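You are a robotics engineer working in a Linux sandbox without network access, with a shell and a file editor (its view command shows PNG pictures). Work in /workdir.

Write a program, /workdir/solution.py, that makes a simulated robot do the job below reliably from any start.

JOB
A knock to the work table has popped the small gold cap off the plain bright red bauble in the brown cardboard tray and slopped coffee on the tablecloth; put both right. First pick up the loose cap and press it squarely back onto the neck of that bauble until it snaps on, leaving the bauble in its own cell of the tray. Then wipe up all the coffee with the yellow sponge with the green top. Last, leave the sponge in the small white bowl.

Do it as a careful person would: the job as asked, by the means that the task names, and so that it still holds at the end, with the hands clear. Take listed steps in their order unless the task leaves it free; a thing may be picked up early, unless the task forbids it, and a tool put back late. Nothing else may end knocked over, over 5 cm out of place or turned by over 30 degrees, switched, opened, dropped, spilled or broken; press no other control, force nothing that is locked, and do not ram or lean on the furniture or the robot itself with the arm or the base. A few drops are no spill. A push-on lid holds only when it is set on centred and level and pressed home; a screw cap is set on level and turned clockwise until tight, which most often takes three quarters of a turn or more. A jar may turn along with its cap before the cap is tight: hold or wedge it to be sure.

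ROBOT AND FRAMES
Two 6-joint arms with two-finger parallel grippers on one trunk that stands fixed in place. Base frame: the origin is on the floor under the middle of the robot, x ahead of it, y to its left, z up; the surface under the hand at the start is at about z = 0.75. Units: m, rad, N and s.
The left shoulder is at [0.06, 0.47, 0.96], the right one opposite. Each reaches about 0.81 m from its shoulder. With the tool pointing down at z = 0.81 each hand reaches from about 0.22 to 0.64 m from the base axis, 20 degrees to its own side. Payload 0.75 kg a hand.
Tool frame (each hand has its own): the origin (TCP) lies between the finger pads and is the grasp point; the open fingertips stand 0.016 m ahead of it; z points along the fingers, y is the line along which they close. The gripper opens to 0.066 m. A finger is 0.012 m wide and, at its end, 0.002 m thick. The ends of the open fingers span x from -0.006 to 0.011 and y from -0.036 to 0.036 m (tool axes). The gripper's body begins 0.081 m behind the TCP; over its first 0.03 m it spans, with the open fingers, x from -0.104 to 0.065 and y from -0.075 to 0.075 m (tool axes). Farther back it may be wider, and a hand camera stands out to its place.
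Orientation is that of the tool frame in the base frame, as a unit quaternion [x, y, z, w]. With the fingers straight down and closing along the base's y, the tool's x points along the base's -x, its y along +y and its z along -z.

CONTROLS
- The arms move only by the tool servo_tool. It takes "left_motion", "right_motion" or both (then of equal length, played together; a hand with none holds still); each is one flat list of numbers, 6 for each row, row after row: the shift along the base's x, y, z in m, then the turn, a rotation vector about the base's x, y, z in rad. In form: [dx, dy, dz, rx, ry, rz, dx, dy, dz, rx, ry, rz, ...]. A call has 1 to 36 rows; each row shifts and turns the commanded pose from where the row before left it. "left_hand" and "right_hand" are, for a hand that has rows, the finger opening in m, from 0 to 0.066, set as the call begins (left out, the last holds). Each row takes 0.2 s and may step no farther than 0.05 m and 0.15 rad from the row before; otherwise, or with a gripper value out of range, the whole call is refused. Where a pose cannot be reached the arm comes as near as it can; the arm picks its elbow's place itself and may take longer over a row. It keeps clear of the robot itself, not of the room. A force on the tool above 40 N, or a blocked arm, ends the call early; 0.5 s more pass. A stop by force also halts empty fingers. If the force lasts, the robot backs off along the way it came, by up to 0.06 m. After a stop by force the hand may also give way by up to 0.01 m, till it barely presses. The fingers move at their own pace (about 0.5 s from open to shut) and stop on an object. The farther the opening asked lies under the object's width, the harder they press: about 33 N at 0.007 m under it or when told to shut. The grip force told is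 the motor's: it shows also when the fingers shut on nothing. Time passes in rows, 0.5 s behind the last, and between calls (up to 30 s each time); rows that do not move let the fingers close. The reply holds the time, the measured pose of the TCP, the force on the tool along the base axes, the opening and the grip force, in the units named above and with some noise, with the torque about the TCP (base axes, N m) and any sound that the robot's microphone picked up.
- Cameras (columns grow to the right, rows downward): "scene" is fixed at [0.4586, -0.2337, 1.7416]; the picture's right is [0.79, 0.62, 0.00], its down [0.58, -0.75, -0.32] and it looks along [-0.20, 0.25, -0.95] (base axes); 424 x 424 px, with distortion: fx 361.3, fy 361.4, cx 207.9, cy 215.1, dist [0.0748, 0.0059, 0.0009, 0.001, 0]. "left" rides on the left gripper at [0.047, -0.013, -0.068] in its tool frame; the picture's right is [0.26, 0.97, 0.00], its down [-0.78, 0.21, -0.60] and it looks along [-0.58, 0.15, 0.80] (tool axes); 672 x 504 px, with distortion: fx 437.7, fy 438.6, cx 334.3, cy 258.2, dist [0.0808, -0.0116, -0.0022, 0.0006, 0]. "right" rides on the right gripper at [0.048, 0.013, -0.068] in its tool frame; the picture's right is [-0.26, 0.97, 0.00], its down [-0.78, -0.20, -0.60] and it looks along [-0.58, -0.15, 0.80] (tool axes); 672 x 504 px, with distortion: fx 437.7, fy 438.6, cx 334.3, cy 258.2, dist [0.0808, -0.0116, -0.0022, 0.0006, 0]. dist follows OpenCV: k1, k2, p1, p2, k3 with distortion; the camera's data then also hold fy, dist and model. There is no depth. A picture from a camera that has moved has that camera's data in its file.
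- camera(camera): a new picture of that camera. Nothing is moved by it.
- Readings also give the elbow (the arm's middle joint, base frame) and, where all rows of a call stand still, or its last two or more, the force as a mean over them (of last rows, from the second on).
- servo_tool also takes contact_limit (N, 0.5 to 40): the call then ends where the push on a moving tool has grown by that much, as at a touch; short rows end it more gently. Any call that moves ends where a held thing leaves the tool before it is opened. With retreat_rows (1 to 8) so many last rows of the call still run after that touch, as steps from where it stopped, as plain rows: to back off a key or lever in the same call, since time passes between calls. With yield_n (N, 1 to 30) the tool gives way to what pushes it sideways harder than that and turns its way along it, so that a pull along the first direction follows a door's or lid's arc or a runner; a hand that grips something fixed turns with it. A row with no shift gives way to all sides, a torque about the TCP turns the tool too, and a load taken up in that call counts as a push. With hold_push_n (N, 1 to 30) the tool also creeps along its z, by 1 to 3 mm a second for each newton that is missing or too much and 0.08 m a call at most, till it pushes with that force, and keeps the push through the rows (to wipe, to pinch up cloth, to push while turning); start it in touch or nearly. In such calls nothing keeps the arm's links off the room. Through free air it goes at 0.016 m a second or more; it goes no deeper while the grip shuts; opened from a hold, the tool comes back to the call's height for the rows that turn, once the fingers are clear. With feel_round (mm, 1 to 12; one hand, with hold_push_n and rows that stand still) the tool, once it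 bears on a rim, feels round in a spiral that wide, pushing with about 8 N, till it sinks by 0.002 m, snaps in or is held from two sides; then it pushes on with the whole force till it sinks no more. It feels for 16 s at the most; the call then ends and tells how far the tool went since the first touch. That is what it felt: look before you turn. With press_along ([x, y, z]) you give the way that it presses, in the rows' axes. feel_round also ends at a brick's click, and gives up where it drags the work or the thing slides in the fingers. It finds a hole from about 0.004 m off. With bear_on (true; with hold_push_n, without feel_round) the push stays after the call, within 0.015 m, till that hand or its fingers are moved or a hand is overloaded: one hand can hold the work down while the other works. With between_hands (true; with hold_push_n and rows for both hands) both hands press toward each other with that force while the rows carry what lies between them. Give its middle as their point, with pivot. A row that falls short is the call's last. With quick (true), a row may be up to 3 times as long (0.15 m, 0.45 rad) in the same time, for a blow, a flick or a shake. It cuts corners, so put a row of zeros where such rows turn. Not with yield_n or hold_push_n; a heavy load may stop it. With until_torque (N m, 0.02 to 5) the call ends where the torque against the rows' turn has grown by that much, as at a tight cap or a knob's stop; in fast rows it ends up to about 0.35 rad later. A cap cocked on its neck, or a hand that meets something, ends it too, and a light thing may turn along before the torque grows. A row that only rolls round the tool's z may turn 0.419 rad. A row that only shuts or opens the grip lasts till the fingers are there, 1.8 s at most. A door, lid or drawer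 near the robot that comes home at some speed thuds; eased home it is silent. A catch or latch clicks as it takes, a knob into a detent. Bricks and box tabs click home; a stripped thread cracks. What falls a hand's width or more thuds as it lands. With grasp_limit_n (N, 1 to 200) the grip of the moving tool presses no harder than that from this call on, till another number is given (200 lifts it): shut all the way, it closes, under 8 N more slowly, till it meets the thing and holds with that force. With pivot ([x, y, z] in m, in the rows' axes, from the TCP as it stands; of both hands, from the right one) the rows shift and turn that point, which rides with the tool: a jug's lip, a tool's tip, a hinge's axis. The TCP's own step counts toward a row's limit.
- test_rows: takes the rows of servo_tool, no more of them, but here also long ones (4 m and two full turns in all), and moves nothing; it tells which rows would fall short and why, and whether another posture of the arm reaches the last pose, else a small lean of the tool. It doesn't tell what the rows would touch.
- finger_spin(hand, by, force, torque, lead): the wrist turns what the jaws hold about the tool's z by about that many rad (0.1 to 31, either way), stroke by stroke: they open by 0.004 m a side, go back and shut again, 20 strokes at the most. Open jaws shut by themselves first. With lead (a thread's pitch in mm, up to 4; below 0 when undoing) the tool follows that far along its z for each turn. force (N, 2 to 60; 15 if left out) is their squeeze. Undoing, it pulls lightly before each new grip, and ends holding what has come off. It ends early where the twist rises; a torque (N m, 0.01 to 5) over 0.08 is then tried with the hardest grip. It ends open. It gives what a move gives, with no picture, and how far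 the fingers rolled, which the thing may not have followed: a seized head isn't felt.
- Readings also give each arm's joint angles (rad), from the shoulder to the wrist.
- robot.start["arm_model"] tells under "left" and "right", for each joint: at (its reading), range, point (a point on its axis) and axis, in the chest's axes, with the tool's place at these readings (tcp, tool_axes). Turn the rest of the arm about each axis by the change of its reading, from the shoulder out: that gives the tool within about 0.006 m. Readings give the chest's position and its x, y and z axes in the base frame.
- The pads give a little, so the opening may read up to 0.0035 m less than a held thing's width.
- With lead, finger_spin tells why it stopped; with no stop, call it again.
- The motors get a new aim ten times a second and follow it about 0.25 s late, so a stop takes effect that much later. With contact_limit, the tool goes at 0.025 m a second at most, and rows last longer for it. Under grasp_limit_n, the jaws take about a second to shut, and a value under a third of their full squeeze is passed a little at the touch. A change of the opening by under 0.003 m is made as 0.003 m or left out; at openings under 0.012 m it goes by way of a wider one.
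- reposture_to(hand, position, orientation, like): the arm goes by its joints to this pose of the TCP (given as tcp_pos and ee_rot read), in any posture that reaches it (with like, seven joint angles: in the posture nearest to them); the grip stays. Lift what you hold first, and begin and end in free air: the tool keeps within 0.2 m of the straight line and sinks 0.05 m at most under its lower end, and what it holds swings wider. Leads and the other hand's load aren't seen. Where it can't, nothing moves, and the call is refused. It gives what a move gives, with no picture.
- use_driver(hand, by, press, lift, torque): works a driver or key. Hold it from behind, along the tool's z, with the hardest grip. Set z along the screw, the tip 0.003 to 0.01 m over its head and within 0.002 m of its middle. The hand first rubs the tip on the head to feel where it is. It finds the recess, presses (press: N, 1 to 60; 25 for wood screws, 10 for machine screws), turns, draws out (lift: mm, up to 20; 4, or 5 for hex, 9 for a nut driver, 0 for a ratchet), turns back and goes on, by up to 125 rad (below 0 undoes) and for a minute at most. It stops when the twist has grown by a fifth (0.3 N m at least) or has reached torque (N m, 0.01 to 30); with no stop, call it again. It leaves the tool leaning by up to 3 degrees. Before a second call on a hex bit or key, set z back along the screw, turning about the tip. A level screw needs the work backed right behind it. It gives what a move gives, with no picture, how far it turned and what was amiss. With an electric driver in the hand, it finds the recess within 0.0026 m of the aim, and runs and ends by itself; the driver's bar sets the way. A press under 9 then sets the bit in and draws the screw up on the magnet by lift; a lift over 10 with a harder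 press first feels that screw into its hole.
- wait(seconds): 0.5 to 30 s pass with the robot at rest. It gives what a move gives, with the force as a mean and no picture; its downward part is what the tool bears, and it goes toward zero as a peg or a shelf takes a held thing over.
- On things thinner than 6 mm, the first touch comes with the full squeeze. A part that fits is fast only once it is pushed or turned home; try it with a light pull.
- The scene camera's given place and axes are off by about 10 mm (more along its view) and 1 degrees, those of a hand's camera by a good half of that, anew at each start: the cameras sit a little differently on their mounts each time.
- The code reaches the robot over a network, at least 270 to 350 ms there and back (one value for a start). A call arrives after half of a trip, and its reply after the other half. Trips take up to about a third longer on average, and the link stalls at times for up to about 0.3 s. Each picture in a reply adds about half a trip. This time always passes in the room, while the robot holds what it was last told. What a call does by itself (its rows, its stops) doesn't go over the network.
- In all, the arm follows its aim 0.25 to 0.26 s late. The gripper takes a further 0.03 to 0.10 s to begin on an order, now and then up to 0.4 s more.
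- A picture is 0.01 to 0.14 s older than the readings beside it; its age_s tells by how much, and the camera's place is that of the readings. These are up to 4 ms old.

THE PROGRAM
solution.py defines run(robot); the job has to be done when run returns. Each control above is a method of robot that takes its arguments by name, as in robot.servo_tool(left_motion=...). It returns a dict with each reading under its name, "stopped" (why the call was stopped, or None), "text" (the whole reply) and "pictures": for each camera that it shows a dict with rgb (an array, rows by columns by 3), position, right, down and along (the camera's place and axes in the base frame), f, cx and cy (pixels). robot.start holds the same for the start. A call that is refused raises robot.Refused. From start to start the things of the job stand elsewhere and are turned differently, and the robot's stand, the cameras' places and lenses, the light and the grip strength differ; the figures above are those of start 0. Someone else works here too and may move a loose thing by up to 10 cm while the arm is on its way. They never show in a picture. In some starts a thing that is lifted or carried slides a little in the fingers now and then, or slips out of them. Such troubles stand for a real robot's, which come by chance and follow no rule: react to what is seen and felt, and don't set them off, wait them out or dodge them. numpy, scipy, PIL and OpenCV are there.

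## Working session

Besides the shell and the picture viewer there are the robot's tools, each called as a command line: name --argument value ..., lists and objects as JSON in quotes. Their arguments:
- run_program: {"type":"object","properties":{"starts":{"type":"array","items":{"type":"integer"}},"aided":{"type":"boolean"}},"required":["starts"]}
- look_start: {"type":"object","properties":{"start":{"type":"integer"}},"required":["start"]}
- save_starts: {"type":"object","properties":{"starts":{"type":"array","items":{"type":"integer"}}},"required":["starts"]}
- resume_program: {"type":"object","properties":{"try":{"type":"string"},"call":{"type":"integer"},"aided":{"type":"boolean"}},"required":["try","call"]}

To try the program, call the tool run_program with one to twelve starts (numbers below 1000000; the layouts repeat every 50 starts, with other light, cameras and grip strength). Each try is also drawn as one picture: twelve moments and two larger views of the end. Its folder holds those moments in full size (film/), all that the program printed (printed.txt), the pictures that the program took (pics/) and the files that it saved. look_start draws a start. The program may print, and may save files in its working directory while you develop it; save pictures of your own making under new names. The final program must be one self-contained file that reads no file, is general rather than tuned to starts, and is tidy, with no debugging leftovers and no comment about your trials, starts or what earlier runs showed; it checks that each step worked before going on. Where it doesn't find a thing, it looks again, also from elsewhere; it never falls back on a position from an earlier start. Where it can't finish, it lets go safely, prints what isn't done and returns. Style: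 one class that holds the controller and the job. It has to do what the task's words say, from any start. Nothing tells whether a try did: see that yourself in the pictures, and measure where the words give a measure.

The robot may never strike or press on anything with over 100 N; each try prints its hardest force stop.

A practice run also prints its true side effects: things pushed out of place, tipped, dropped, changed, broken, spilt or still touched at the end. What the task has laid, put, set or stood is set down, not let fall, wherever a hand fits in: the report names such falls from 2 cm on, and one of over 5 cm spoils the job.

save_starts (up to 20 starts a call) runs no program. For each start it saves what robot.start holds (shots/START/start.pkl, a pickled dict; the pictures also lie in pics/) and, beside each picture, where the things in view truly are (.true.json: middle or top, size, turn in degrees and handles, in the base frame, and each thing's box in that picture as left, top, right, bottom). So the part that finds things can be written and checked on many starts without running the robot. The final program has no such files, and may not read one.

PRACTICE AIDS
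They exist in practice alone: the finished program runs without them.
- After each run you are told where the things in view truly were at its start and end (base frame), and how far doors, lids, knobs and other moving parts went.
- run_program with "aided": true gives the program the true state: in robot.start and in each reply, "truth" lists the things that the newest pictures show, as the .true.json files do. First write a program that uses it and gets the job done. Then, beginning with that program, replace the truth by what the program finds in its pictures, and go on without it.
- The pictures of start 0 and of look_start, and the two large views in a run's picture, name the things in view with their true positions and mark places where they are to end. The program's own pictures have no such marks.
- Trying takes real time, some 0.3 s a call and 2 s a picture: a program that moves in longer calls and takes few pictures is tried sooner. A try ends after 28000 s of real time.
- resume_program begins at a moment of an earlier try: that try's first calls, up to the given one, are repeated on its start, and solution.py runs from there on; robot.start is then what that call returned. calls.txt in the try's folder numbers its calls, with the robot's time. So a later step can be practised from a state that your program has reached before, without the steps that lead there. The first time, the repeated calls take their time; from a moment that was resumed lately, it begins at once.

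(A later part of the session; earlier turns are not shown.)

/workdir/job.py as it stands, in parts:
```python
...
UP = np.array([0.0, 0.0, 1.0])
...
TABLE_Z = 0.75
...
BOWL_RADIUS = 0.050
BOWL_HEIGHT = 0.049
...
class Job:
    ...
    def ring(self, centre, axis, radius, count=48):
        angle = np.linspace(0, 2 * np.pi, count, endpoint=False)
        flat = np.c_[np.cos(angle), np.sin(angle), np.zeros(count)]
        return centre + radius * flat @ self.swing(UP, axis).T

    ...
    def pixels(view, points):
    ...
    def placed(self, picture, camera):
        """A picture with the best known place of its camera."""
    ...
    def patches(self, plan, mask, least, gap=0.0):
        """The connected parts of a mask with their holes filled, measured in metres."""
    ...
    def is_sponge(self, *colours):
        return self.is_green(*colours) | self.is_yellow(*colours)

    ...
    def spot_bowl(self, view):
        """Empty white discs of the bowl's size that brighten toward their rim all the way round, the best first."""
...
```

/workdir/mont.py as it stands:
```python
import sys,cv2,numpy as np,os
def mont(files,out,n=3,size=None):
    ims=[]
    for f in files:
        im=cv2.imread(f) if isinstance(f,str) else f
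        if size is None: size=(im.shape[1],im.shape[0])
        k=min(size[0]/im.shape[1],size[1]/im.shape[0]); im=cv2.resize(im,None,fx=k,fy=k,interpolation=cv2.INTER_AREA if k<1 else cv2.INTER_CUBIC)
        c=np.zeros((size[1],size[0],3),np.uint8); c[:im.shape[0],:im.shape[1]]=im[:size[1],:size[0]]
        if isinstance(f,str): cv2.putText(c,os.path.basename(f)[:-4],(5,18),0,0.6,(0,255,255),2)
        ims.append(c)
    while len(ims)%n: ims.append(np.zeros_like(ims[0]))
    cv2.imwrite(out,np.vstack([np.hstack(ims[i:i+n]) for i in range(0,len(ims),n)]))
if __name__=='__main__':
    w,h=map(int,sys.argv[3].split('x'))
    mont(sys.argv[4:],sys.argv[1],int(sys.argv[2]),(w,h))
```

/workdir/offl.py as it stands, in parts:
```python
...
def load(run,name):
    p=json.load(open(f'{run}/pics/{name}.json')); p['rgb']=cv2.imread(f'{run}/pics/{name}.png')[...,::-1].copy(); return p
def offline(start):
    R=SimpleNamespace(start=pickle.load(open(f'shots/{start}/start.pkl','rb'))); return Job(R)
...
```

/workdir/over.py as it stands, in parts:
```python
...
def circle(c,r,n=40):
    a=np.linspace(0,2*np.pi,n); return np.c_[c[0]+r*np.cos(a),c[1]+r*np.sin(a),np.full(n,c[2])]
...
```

```bash
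cd /workdir && ls && ls src && cat build.sh && cat main.py
```

```text
an1.py
an2.py
an3.py
an4.py
an5.py
an6.py
base.py
build.sh
callof.py
crop.py
dev.py
devall.py
devbase.py
devcap.py
devprobe.py
devq.py
devres.py
devres2.py
devrun.py
devsp.py
devtip.py
devtip2.py
devtouch.py
devx.py
devx_drop.py
final_v1.py
final_v2.py
final_v3.py
final_v4.py
final_v5.py
fing1.py
fing2.py
geo.py
job.py
kin.py
lg.sh
main.py
mont.py
offl.py
over.py
pics
probe.py
runs
seq.py
sheet.py
sheet2.py
shots
solution.py
src
src_v2
src_v4
src_v5
src_v5a
start0
t1.py
t10.py
t11.py
t12.py
t13.py
t14.py
t15.py
t16.py
t17.py
t18.py
t19.py
t2.py
t20.py
t21.py
t22.py
t23.py
t24.py
t25.py
t26.py
t27.py
t28.py
t29.py
t3.py
t30.py
t31.py
t4.py
t5.py
t6.py
t7.py
t8.py
t9.py
t_bias.py
t_cling.py
t_cof.py
t_cof2.py
t_delta.py
t_dnew.py
t_dnew2.py
t_dset.py
t_dview.py
t_filled.py
t_hem.py
t_hv.py
t_lean.py
t_loop.py
t_near.py
t_neck.py
t_neck2.py
t_pose.py
t_pose2.py
t_put.py
t_reach.py
t_route.py
t_route2.py
t_sc.py
t_slide.py
t_slide2.py
t_str.py
t_tipv.py
t_touch.py
t_touch2.py
t_touch3.py
t_vis.py
t_w.py
tab.py
tmp
vw.py
00_head.py
05_init.py
10_geom.py
15_arm.py
20_calib.py
25_plan.py
30_close.py
32_held.py
34_sponge_fit.py
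38_seek.py
40_cap.py
50_sponge.py
#!/bin/bash
cd /workdir; cat src/*.py > job.py; if [ -n "$1" ]; then cat job.py $1 > solution.py; fi


def run(robot):
    Job(robot).run()
```

```bash
cd /workdir && cat t_filled.py; cat offl.py; cat crop.py; python3 crop.py runs/089_start371 2 672x504 0,0,672,504 156_right 158_right 164_right 166_right; cp tmp/a.png tmp/b.png; python3 crop.py runs/089_start371 2 636x636 0,0,424,424 160_scene 162_scene
```

```text
import pickle,glob,numpy as np,re
from types import SimpleNamespace
from job import *
J=Job.__new__(Job)
for d in sorted(glob.glob('runs/049*')+glob.glob('runs/046*')):
    V=pickle.load(open(d+'/views.pkl','rb')); L=open(d+'/log.txt').read()
    m=re.search(r'> put_sponge \[(.*)\]',L); rim=np.array(m.group(1).split(),float)/1e3
    v=[v for c,t,v in V if c=='scene'][-1]
    plan=J.plan(v,rim[2]+.012)
    P=J.patches(plan,J.is_sponge(plan.red,plan.green,plan.blue),0.0002,0.004)
    print(d,[(round(p.area,4),round(np.linalg.norm((p.centre-rim)[:2]),3)) for p in P if np.linalg.norm((p.centre-rim)[:2])<.07])
import json,pickle,glob,numpy as np,cv2
from job import *
def load(run,name):
    p=json.load(open(f'{run}/pics/{name}.json')); p['rgb']=cv2.imread(f'{run}/pics/{name}.png')[...,::-1].copy(); return p
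def offline(start):
    R=SimpleNamespace(start=pickle.load(open(f'shots/{start}/start.pkl','rb'))); return Job(R)
def view(J,run,name,opening,learn=False):
    h=name.split('_')[1]; J.now[h+'_grip_width']=opening; v=J.placed(load(run,name),h)
    if learn: J.learn_mount(h,v); J.learn_lean(h,v)
    return v
import sys,cv2,os,numpy as np
from mont import mont
# crop.py dir cols WxH x0,y0,x1,y1 names...
d=sys.argv[1]; w,h=map(int,sys.argv[3].split('x')); x0,y0,x1,y1=map(int,sys.argv[4].split(','))
ims=[]
for n in sys.argv[5:]:
    im=cv2.imread(f'{d}/pics/{n}.png')[y0:y1,x0:x1]; k=min(w/im.shape[1],h/im.shape[0]); im=cv2.resize(im,None,fx=k,fy=k,interpolation=cv2.INTER_CUBIC)
    cv2.putText(im,n,(4,16),0,.55,(0,255,255),2); ims.append(im)
mont(ims,'tmp/a.png',int(sys.argv[2]),(w,h))
```

```bash
cd /workdir && cat src/25_plan.py src/38_seek.py; sed -n 140,180p runs/089_start371/calls.txt | cut -c1-220
```

```text
    # -------------------------------------------------- finders, from above

    def plan(self, view, height, step=0.002, middle=(0.42, 0.0), reach=(0.30, 0.62)):
        """A picture redrawn on a level plane, in the base's x and y."""
        xs, ys = (np.arange(centre - half, centre + half, step) for centre, half in zip(middle, reach))
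        points = np.stack(np.broadcast_arrays(xs[:, None], ys[None], height), -1)
        spots = self.pixels(view, points)
        seen = self.in_picture(view, spots, 2) & ((points - view.eye) @ view.axes[:, 2] > 0.02)
        if hasattr(view, "tcp"):
            seen &= self.sample(self.finger_mask(view) * 1.0, spots) == 0
        blur = max(0.3, 0.4 * step * view.lens[0, 0] / abs(view.eye[2] - height))
        red, green, blue = (self.sample(channel, spots) for channel in self.colours(view, blur))
        high, low = np.max([red, green, blue], 0), np.min([red, green, blue], 0)
        pale = seen & (high > 0.4) & (low > 0.8 * high)
        _, labels, stats, _ = cv2.connectedComponentsWithStats(np.uint8(pale), connectivity=4)
        cloth = pale & (stats[labels, 4] * step ** 2 > 0.004)
        return SimpleNamespace(points=points, step=step, seen=seen, red=red, green=green, blue=blue, high=high,
                               cloth=cloth)

    @staticmethod
    def widened(plan, mask, margin):
        return cv2.distanceTransform(np.uint8(~mask), cv2.DIST_L2, 5) * plan.step <= margin

    def patches(self, plan, mask, least, gap=0.0):
        """The connected parts of a mask with their holes filled, measured in metres."""
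        kernel = cv2.getStructuringElement(cv2.MORPH_ELLIPSE, (1 + 2 * round(gap / plan.step / 2),) * 2)
        joined = cv2.morphologyEx(np.uint8(mask & plan.seen), cv2.MORPH_CLOSE, kernel)
        count, labels, stats, _ = cv2.connectedComponentsWithStats(np.uint8(binary_fill_holes(joined)))
        found = []
        for label in np.flatnonzero(stats[1:, 4] * plan.step ** 2 >= least) + 1:
            inside = labels == label
            points = plan.points[inside]
            corners = cv2.boxPoints(cv2.minAreaRect(np.float32(points[:, :2]))).astype(float)
            short, long = sorted(np.diff(corners[:3], axis=0), key=np.linalg.norm)
            found.append(SimpleNamespace(
                inside=inside, points=points, area=len(points) * plan.step ** 2,
                centre=np.r_[corners.mean(0), points[0, 2]], way=self.unit(np.r_[long, 0]),
                length=np.linalg.norm(long) + plan.step, width=np.linalg.norm(short) + plan.step))
        return found

    def around(self, plan, patch, near, far):
        return self.widened(plan, patch.inside, far) & ~self.widened(plan, patch.inside, near) & plan.seen

    @staticmethod
    def share(mask, region):
        return np.sum(mask & region) / max(region.sum(), 1)

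    def spot_bauble(self, view):
        """Crimson patches of a bauble's size that lie in brown cardboard, the best first."""
        plan = self.plan(view, BALL_Z)
        red, green, blue = plan.red, plan.green, plan.blue
        crimson = (red > 0.12) & (green < 0.5 * red) & (green - blue < 0.1 * red)
        brown = (red < 0.75) & (green > 0.55 * red) & (blue < 0.85 * red)
        found = []
        for patch in self.patches(plan, crimson, 0.0009, 0.008):
            if 0.04 < patch.length < 0.072 and patch.width > 0.6 * patch.length:
                patch.score = self.share(brown, self.around(plan, patch, 0.004, 0.012))
                found.append(patch)
        return sorted((patch for patch in found if patch.score > 0.3), key=lambda patch: -patch.score * patch.area)

    def spot_cap(self, view):
        """Small gold patches that lie on the bare cloth, the nearest to the bauble first."""
        plan = self.plan(view, TABLE_Z + 0.005, 0.0015)
        yellow = (plan.red + plan.green) / 2 - plan.blue
        gold = (yellow > 0.2 * plan.red + 0.03) & (plan.green > 0.62 * plan.red)
        found = []
        for patch in self.patches(plan, gold, 0.00007, 0.003):
            if 0.010 < patch.length < 0.029 and all(self.share(plan.cloth, self.around(plan, patch, *band)) > 0.5
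                                                    for band in ((0.005, 0.012), (0.022, 0.034))):
                patch.score = np.percentile((yellow - (plan.red - plan.green))[patch.inside], 75)
                found.append(patch)
        return sorted((patch for patch in found if patch.score > 0.1),
                      key=lambda patch: np.linalg.norm(patch.centre - self.ball))

    def is_hemmed_in(self, view, place):
        """Whether anything but bare cloth lies where the fingers would come down around a small thing."""
        plan = self.plan(view, TABLE_Z, 0.002, place[:2], (0.08, 0.08))
        distance = np.linalg.norm(plan.points - place, axis=-1)
        return self.share(plan.cloth, plan.seen & (distance > 0.02) & (distance < 0.032)) < 0.9

    @staticmethod
    def is_green(red, green, blue):
        return (green > 0.05) & (green > 1.3 * red) & (green > 1.12 * blue)

    @staticmethod
    def is_yellow(red, green, blue):
        return (green > 0.2) & (green > 0.75 * red) & (green < 1.05 * red) & (blue < 0.6 * green)

    def is_sponge(self, *colours):
        return self.is_green(*colours) | self.is_yellow(*colours)

    def spot_sponge(self, view):
        """Patches like the sponge's top, on the cloth or on the bowl, the best first; yellow if it has rolled over."""
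        plans = [self.plan(view, floor + SPONGE[2]) for floor in (TABLE_Z, TABLE_Z + BOWL_HEIGHT)]
        found = []
        for colour in (self.is_green, self.is_yellow)[:1 + self.sponge_handled]:
            patches = [patch for plan in plans
                       for patch in self.patches(plan, colour(plan.red, plan.green, plan.blue), 0.003, 0.004)]
            for patch in patches:
                patch.colour, patch.score = colour, -np.hypot(patch.length - SPONGE[0], patch.width - SPONGE[1])
            found += sorted((patch for patch in patches if patch.score > -0.02), key=lambda patch: -patch.score)
        return found

    def spot_coffee(self, view):
        """Brown patches that lie on the bare cloth, the most coffee-like first."""
        plan = self.plan(view, TABLE_Z)
        red, green, blue = plan.red, plan.green, plan.blue
        brown = (red > 0.2) & (blue < 0.72 * red) & (green > 0.5 * red) & (green < 0.88 * red)
        found = []
        for patch in self.patches(plan, brown, 0.0008, 0.004):
            solid = patch.length < min(0.16, 2.5 * patch.width) and self.share(brown, patch.inside) > 0.55
            if solid and self.share(plan.cloth, self.around(plan, patch, 0.005, 0.015)) > 0.6:
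                patch.score = np.percentile((1 - blue / np.maximum(red, 0.01))[patch.inside], 75)
                found.append(patch)
        return sorted((patch for patch in found if patch.score > 0.45), key=lambda patch: -patch.score)

    def spot_stains(self, view, spill):
        """What is left of a spill: places near it that are browner than the cloth around."""
        plan = self.plan(view, TABLE_Z, 0.002, spill.mean(0)[:2], (0.12, 0.12))
        distance = cKDTree(spill).query(plan.points)[0]
        tint = gaussian_filter(1 - plan.blue / np.maximum(plan.red, 0.05), 0.8)
        tint -= np.median(tint[plan.cloth]) if plan.cloth.any() else 0
        found = self.patches(plan, (tint > 0.035) & (plan.high > 0.25) & (distance < 0.014), 0.00002)
        for patch in found:
            patch.score = tint[patch.inside].max()
        return found

    def spot_bowl(self, view):
        """Empty white discs of the bowl's size that brighten toward their rim all the way round, the best first."""
        plan = self.plan(view, TABLE_Z + BOWL_HEIGHT, 0.0015)
        white = plan.seen & (plan.high > 0.3) & (np.minimum(plan.green, plan.blue) > 0.8 * plan.high)
        shade = np.float32(np.where(white, plan.green, np.nan))

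        def shifted(image, spoke):
            return cv2.warpAffine(image, np.c_[np.eye(2), -spoke[1::-1] / plan.step], image.shape[::-1],
                                  borderValue=np.nan)

        spokes = self.ring(NOWHERE, UP, BOWL_RADIUS, 40)
        score, shown = np.zeros((2, *shade.shape))
        for spoke in spokes:
            rim, wall, floor = (shifted(shade, share * spoke) for share in (0.976, 0.88, 0.6))
            score += np.where(np.isnan(rim + wall + floor), 0, np.clip((rim - wall) / 0.05, -1, 1))
            shown += shifted(np.float32(plan.seen), spoke) > 0.5
        score /= np.maximum(shown, 0.8 * len(spokes))
        found = []
        for patch in self.patches(plan, score > 0.45, 0.0):
            weight = (score[patch.inside] - 0.45) ** 2
            patch.centre, patch.score = weight @ patch.points / weight.sum(), score[patch.inside].max()
            inner = plan.seen & (np.linalg.norm(plan.points - patch.centre, axis=-1) < 0.9 * BOWL_RADIUS)
            within_reach = np.linalg.norm(self.outreach("right", patch.centre)) < REACH + 0.1
            if patch.score > 0.6 and within_reach and self.share(white, inner) > 0.95:
                found.append(patch)
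        return sorted(found, key=lambda patch: -patch.score)

    # ------------------------------------------------------------ searching

    def clearance(self, plan, free):
        """How far each place on a plan is from all that is not free."""
        return cv2.distanceTransform(np.uint8(np.pad(free, 1)), cv2.DIST_L2, 5)[1:-1, 1:-1] * plan.step

    def survey(self):
        """A picture from the scene camera with both arms out of its way; it also renews the map of the table."""
        for hand in self.arms:
            self.stand_aside(hand)
        view = self.look("scene")
        if not any(arm.laden for arm in self.arms.values()):
            self.table = self.plan(view, TABLE_Z)
            for bowl in self.spot_bowl(view)[:1]:
                self.table.cloth &= np.linalg.norm((self.table.points - bowl.centre)[..., :2], axis=-1) > BOWL_RADIUS
        return view

    def bare_spot(self, hand, near, room):
        """A near place on the cloth that is in easy reach and has that much room around it, or almost."""
        reach = np.linalg.norm(self.outreach(hand, self.table.points), axis=-1)
        clear = self.clearance(self.table, self.table.cloth) * ((reach > LEAST_REACH[hand]) & (reach < 0.52))
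        cost = self.gaps(self.table.points, near) + 15 * np.maximum(room - clear, 0)
        return self.table.points.reshape(-1, 3)[cost.argmin()]

    def way_round(self, start, goal):
        """The corner of a short way that keeps above the bare cloth for as long as it can."""
        table = self.table
        bare = self.clearance(table, table.cloth) > 0.025
        corners, cost = table.points[bare][::7], 0
        for end in (start, goal):
            cells = (np.linspace(corners, end, 40) - table.points[0, 0]) / table.step
            cost += self.gaps(corners, end) * (5 - 4 * self.sample(bare * 1.0, cells[..., 1::-1]).mean(0))
        return np.r_[corners[cost.argmin(), :2], TRAVEL_Z]

    def stand_aside(self, hand):
        """Take a hand to its own side; a laden one stays low above bare cloth."""
        side = np.sign(self.arms[hand].points[1, 1])
        place, axes = np.array([0.25, 0.5 * side, 1.03]), DOWNWARD
        if self.arms[hand].laden:
            place = np.r_[self.bare_spot(hand, [0.25, 0.5 * side, TABLE_Z], 0.08)[:2], TRAVEL_Z]
        if np.linalg.norm(self.pose(hand)[0] - place) > 0.03:
            self.travel(hand, place, axes)

    def set_down(self, hand, near):
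        """Put what a hand holds on the bare cloth; gives the place."""
        room, hold = (0.065, 0.001) if hand == "left" else (0.08, SPONGE_HOLD + 0.008)
        place = self.bare_spot(hand, near, room)
        self.travel(hand, place + (hold + 0.02) * UP)
        self.move(hand, place + (hold + 0.006) * UP, DOWNWARD)
        self.dip(hand, NOWHERE, TABLE_Z + hold - 0.003, rest=False)
        if hand == "left":
            self.press(hand, NOWHERE)
            self.let_go(hand, 0.035)
        else:
            self.leave_sponge(hand, TABLE_Z + SPONGE[2])
        self.move(hand, place + 0.06 * UP, step=0.012)
        return place

    def look_down_at(self, hand, place, height=0.15, back=0.0):
        """A picture from above, with the place between open fingers or beside shut ones; wide things need room."""
        outward = self.unit(self.outreach(hand, place)) if hand == "right" else AHEAD
        tip = np.r_[place[:2], TABLE_Z + height] - (0.01 + 0.1 * height + back) * outward
        if self.arms[hand].laden:
            tip += 0.02 * outward - 0.075 * np.cross(UP, outward)
        self.travel(hand, self.within(hand, tip, 0.56), self.facing(outward))
        view = self.look(hand)
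        self.learn_mount(hand, view)
        self.learn_lean(hand, view)
        return view

    def facing(self, way):
        """The tool's axes with the fingers down and the camera looking along a level way."""
        return self.turn(np.arctan2(way[1], way[0]) * UP) @ DOWNWARD

    def guesses(self, hand, spot):
        """Where a thing seems to be: by the scene camera, twice, and then by the hand's own from several places."""
        for _ in range(2):
            yield from spot(self.survey())[:2]
        for x, y in OUTLOOKS:
            place = np.array([x, y * np.sign(self.arms[hand].points[1, 1]), TABLE_Z])
            yield from spot(self.look_down_at(hand, place, 0.22))[:1]

    def locate(self, hand, spot, name, guess=None, back=0.0):
        """Bring a hand above a thing; gives the picture from there and the thing's patch in it."""
        known = [] if guess is None else [guess]
        places = chain(known, (patch.centre for patch in self.guesses(hand, spot)))
        for place, height in zip(places, cycle((0.15, 0.16, 0.2, 0.18))):
            for _ in range(3):
                view = self.look_down_at(hand, place, height, back)
                near = [patch for patch in spot(view) if np.linalg.norm((patch.centre - place)[:2]) < 0.15]
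                if not near:
                    break
                if np.linalg.norm((near[0].centre - place)[:2]) < 0.03:
                    return view, near[0]
                place = near[0].centre
        raise RuntimeError(f"the {name} was not found")

140 313.9 s camera
141 316.7 s servo_tool
142 317.1 s camera
143 322.1 s servo_tool
```

View /workdir/tmp/b.png

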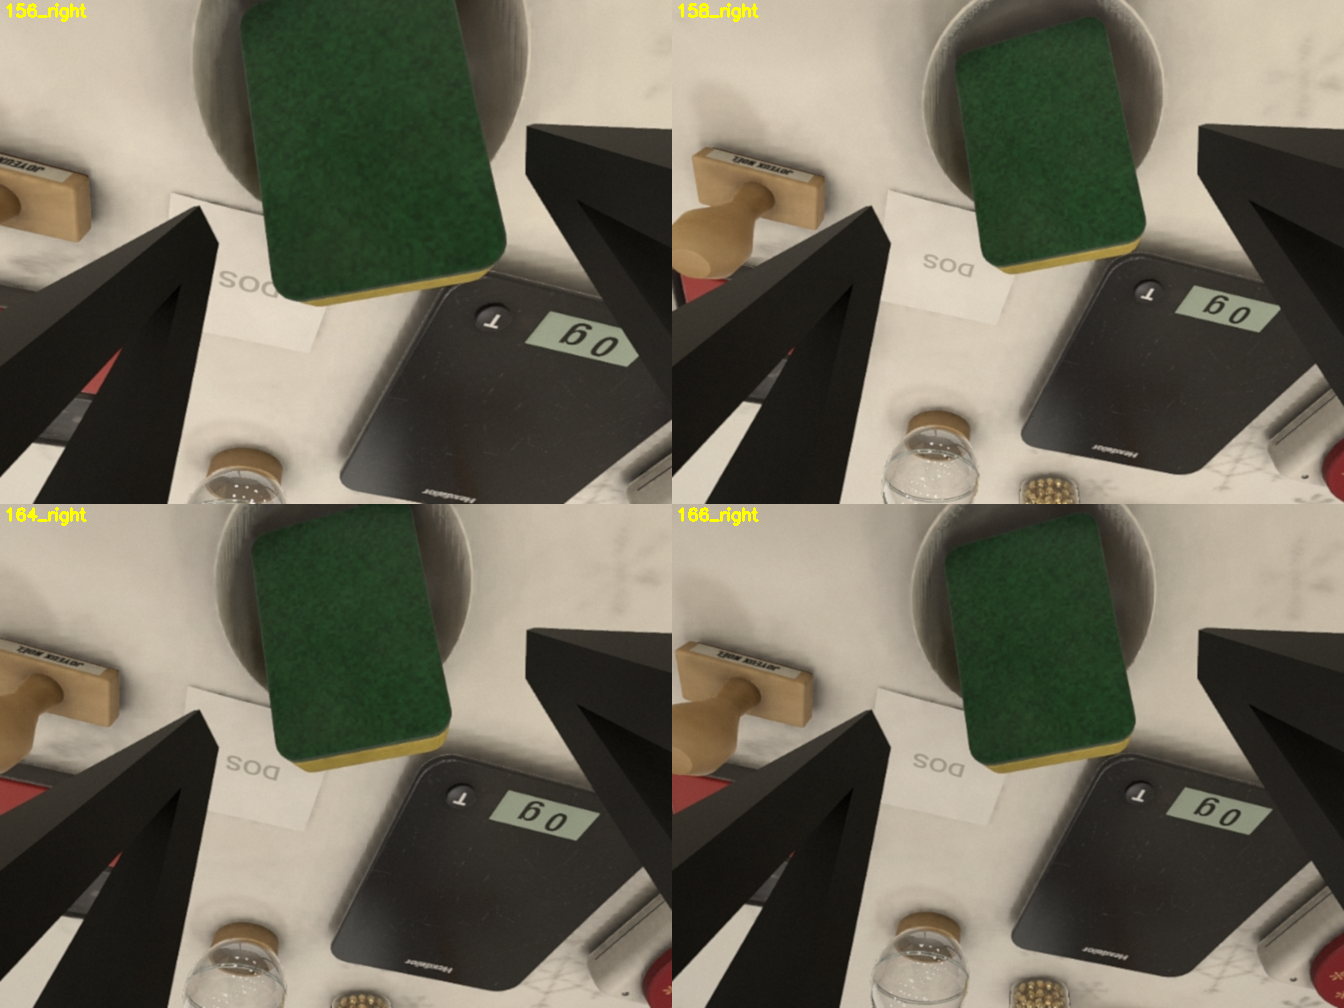

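View /workdir/tmp/a.png

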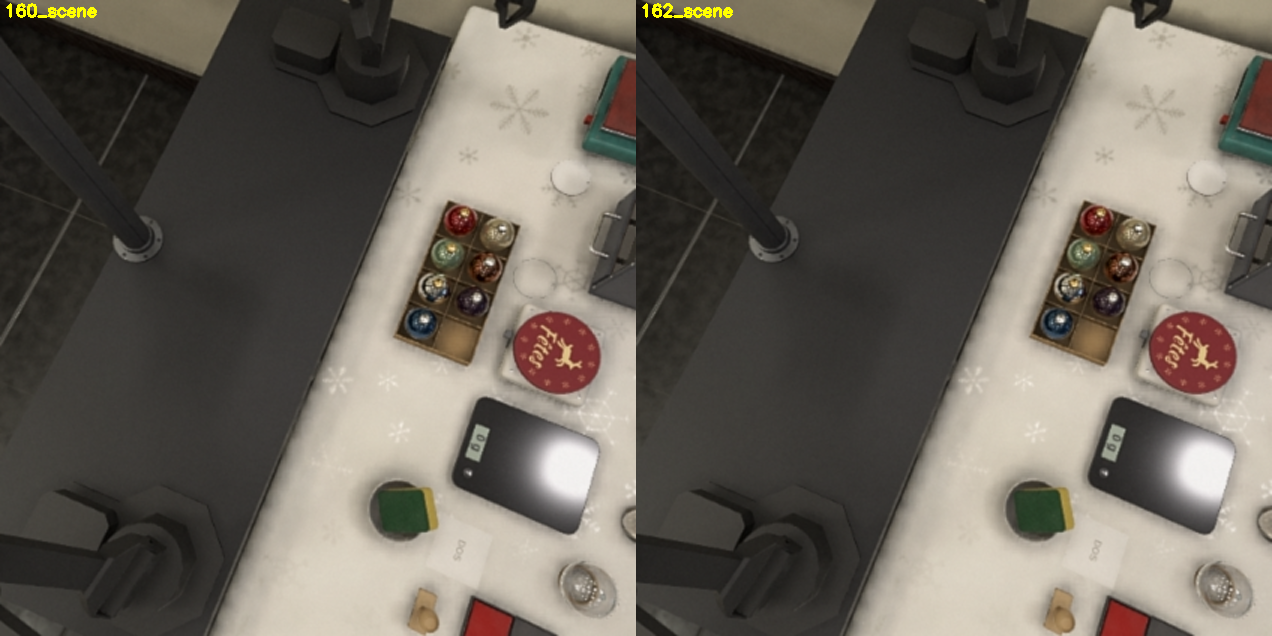

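```bash
cd /workdir && ./build.sh && cat > t_f371.py <<'E'
from offl import *
import sys
J=offline(21)
for name in ('136_scene','138_scene','160_scene','162_scene'):
    v=J.placed(load('runs/089_start371',name),'scene')
    print(name,[(b.centre.round(3),round(float(b.score),2)) for b in J.spot_bowl(v)])
    plan=J.plan(v,TABLE_Z+BOWL_HEIGHT+.012)
    print('   ',[(p.centre.round(3),round(p.area,4)) for p in J.patches(plan,J.is_sponge(plan.red,plan.green,plan.blue),0.0005,0.004)])
E
python3 t_f371.py; grep -n "def placed" -A22 src/*.py; ls runs/089_start371; ls runs/089_start371/pics | grep scene | grep png; cat src/05_init.py
```

```text
136_scene [(array([ 0.403, -0.246,  0.799]), 0.89), (array([ 0.702, -0.237,  0.799]), 0.7)]
    [(array([ 0.256, -0.415,  0.811]), 0.0008)]
138_scene [(array([ 0.403, -0.246,  0.799]), 0.88), (array([ 0.702, -0.237,  0.799]), 0.7)]
    [(array([ 0.256, -0.415,  0.811]), 0.0008)]
160_scene [(array([ 0.702, -0.237,  0.799]), 0.71)]
    [(array([ 0.414, -0.241,  0.811]), 0.0051)]
162_scene [(array([ 0.701, -0.237,  0.799]), 0.72)]
    [(array([ 0.414, -0.24 ,  0.811]), 0.0051)]
src/15_arm.py:183:    def placed(self, picture, camera):
src/15_arm.py-184-        """A picture with the best known place of its camera."""
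src/15_arm.py-185-        view = self.as_view(picture)
src/15_arm.py-186-        if camera in self.arms:
src/15_arm.py-187-            axes, eye = self.arms[camera].given_mount
src/15_arm.py-188-            view.read_tool = view.axes @ axes.T
src/15_arm.py-189-            view.tcp = view.eye - view.read_tool @ eye
src/15_arm.py-190-            view.opening = self.opening(camera)
src/15_arm.py-191-            self.relocate(view, camera)
src/15_arm.py-192-        return view
src/15_arm.py-193-
src/15_arm.py-194-    def relocate(self, view, hand):
src/15_arm.py-195-        arm = self.arms[hand]
src/15_arm.py-196-        view.tool = arm.fix @ view.read_tool
src/15_arm.py-197-        view.axes = view.tool @ arm.mount[0]
src/15_arm.py-198-        view.eye = view.tcp + view.tool @ arm.mount[1]
src/15_arm.py-199-
calls.txt
film
film.png
pics
printed.txt
solution.py
000_scene.png
006_scene.png
018_scene.png
065_scene.png
066_scene.png
076_scene.png
078_scene.png
091_scene.png
092_scene.png
094_scene.png
136_scene.png
138_scene.png
160_scene.png
162_scene.png
    def __init__(self, robot):
        self.robot = robot
        self.now = dict(robot.start)
        self.arms = {hand: self.make_arm(hand) for hand in ("left", "right")}
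        self.ball = None
        self.cap = None
        self.aims = cycle(AIMS)
        self.table = None
        self.bowl = None
        self.is_top = self.is_green
        self.sponge_handled = False
        self.snapped = False

    def run(self):
        steps = {"the cap is not on the bauble": self.cap_bauble,
                 "the coffee is not all wiped up": self.wipe_up,
                 "the sponge is not in the bowl": self.stow_sponge,
                 "the hands are not clear": self.clear_hands}
        undone = []
        for failure, step in steps.items():
            try:
                step()
            except (RuntimeError, ValueError, cv2.error, self.robot.Refused) as trouble:
                undone.append(f"{failure} ({trouble})")
        print("Not done: " + "; ".join(undone) if undone else "Done: cap on, coffee wiped up, sponge in the bowl.")

    def clear_hands(self):
        """Set down on bare cloth whatever is still held, and stand aside."""
        for hand, arm in self.arms.items():
            if arm.laden:
                self.lose_aim(hand)
                self.set_down(hand, self.pose(hand)[0])
            self.stand_aside(hand)

    def make_arm(self, hand):
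        start = self.robot.start
        model, chest = start["arm_model"][hand], np.array(start["chest position"])
        position, axes = self.reading(hand)
        view = self.as_view(start["pictures"][hand])
        mount = (axes.T @ view.axes, (view.eye - position) @ axes)
        return SimpleNamespace(
            zero=np.array(model["at"])[JOINTS], points=np.array(model["point"])[JOINTS] + chest,
            hinges=self.unit(np.array(model["axis"])[JOINTS]), tcp=np.array(model["tcp"]) + chest,
            tool=Rotation.from_matrix(np.array(model["tool_axes"]).T).as_matrix(),
            aim=(position, axes), lag=np.c_[np.zeros(6), PLAY],
            doubt=np.tile(np.diag([0.008, 0.002]) ** 2, (6, 1, 1)),
            given_mount=mount, mount=mount, mount_views=[], fix=np.eye(3), laden=False)
```

```bash
cd /workdir && cat > t_f371b.py <<'E'
from offl import *
J=offline(21)
v=J.placed(load('runs/089_start371','160_scene'),'scene')
im=cv2.resize(v.rgb[...,::-1].copy() if hasattr(v,'rgb') else load('runs/089_start371','160_scene')['rgb'][...,::-1].copy(),None,fx=2,fy=2,interpolation=cv2.INTER_CUBIC)
if im.dtype!=np.uint8: im=np.uint8(np.clip(im*255,0,255))
for b in J.spot_bowl(v):
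    for p in J.pixels(v,J.ring(b.centre,UP,BOWL_RADIUS,40)): cv2.circle(im,tuple(np.int32(p*2+.5).tolist()),1,(255,0,255),-1)
cv2.imwrite('tmp/a.png',im)
E
python3 t_f371b.py
```

```text
(no output)
```

View /workdir/tmp/a.png

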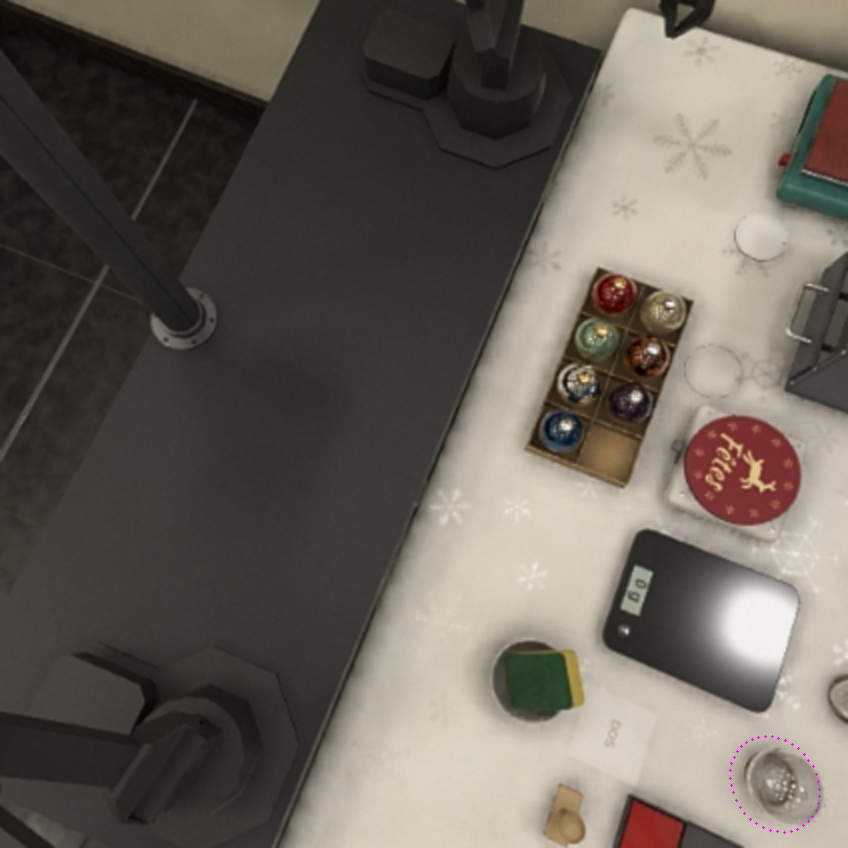

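```bash
cd /workdir && cat > t_fp.py <<'E'
from offl import *
import os,sys
from multiprocessing import Pool
def one(d):
    J=offline(0)
    names=sorted(os.path.basename(f)[:-4] for f in glob.glob(d+'/pics/*_scene.png'))
    if len(names)<3: return None
    out=[]
    for n in (names[1],names[-2],names[-1]):
        try: v=J.placed(load(d,n),'scene')
        except Exception as e: return None
        out.append((n,[(b.centre[:2].round(2).tolist(),round(float(b.score),2)) for b in J.spot_bowl(v)]))
    return d,out
ds=sorted(d for k in ('053','058','065','066','067','071','089') for d in glob.glob(f'runs/{k}_*') if os.path.isdir(d))
with Pool(6) as p:
    R=[r for r in p.map(one,ds) if r]
print(len(R))
best=[o[0][1][0][1] for d,o in R if o[0][1]]
print('real bowl score: min %.2f, 5%% %.2f, median %.2f, unseen %d'%(min(best),np.percentile(best,5),np.median(best),len(R)-len(best)))
for d,o in R:
    if len(o[0][1])!=1 or o[2][1]: print(d,o[0],o[2])
E
time python3 t_fp.py; grep -n "follow_bowl\|spot_bowl" src/*.py
```

```text
12
real bowl score: min 0.72, 5% 0.73, median 0.90, unseen 0
runs/089_start371 ('006_scene', [([0.4, -0.25], 0.9), ([0.7, -0.24], 0.72)]) ('162_scene', [([0.7, -0.24], 0.72)])
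src/25_plan.py:128:    def spot_bowl(self, view):
src/38_seek.py:14:            for bowl in self.spot_bowl(view)[:1]:
src/50_sponge.py:10:        home = [bowl.centre + shift for bowl in self.spot_bowl(view)]
src/50_sponge.py:15:            self.follow_bowl(view)
src/50_sponge.py:208:            guess = self.locate(hand, self.spot_bowl, "bowl", guess, 0.015)[1].centre
src/50_sponge.py:216:        self.bowl.shift = self.scene_shift(self.spot_bowl(self.survey()), self.bowl.centre)
src/50_sponge.py:218:    def follow_bowl(self, view):
src/50_sponge.py:220:        places = [bowl.centre + self.bowl.shift for bowl in self.spot_bowl(view)]
src/50_sponge.py:266:            shows = self.follow_bowl(self.survey())
src/50_sponge.py:326:            bowl.score < 0.7 for bowl in self.spot_bowl(view))
real	0m11.315s
user	0m19.341s
sys	0m2.476s
```

```bash
cd /workdir && ls runs | sed 's/_start.*//' | uniq -c | tr '\n' ' '; echo; for k in 053 058 065 066 067 071; do d=$(ls -d runs/${k}_* | head -1); echo $d $(ls $d) $(ls $d/pics 2>/dev/null | wc -l); done; ls shots/0 shots/0/pics; grep -n "^REACH\|^BOWL" src/00_head.py; df -h . | tail -1; nproc
```

```text
      1 004       2 005       8 006       1 007       1 008       3 009       1 010       1 011       2 012       2 013       5 014       2 015       3 016       4 017       4 018       1 019       4 020       4 021       6 022       1 023       2 024       2 025       2 026       1 027       1 028       1 029       4 030       2 031       1 032       1 033       1 034       1 035       6 036       1 037       4 038       3 039       6 040       1 041       1 042       1 043       4 044       4 045       8 046       1 047       1 048       8 049      10 050       1 051       1 052      10 053       1 054       3 055       1 056       1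 057      12 058       1 059       6 061       1 062       1 063       1 064      10 065      12 066      12 067       1 068       5 070      12 071       1 072       1 073       1 074       1 075       6 076       1 077       1 078       1 079       1 080       1 081       1 082       4 083       1 084       1 085       1 086       3 087       1 088      12 089 
runs/053_start300 calls.txt film.png log.txt printed.txt solution.py views.pkl 0
runs/058_start310 calls.txt film.png printed.txt solution.py 0
runs/065_start322 calls.txt film.png log.txt printed.txt solution.py 0
runs/066_start332 calls.txt film.png log.txt printed.txt solution.py views.pkl 0
runs/067_start344 calls.txt film.png printed.txt solution.py 0
runs/071_start356 calls.txt film.png printed.txt solution.py 0
shots/0:
pics
start.pkl

shots/0/pics:
000_left.json
000_left.png
000_left.true.json
000_right.json
000_right.png
000_right.true.json
000_scene.json
000_scene.png
000_scene.true.json
30:REACH = 0.59
55:BOWL_RADIUS = 0.050
56:BOWL_HEIGHT = 0.049
57:BOWL_LEEWAY = 0.066
/dev/vda        252G  5.8G   76G   8% /
2
```

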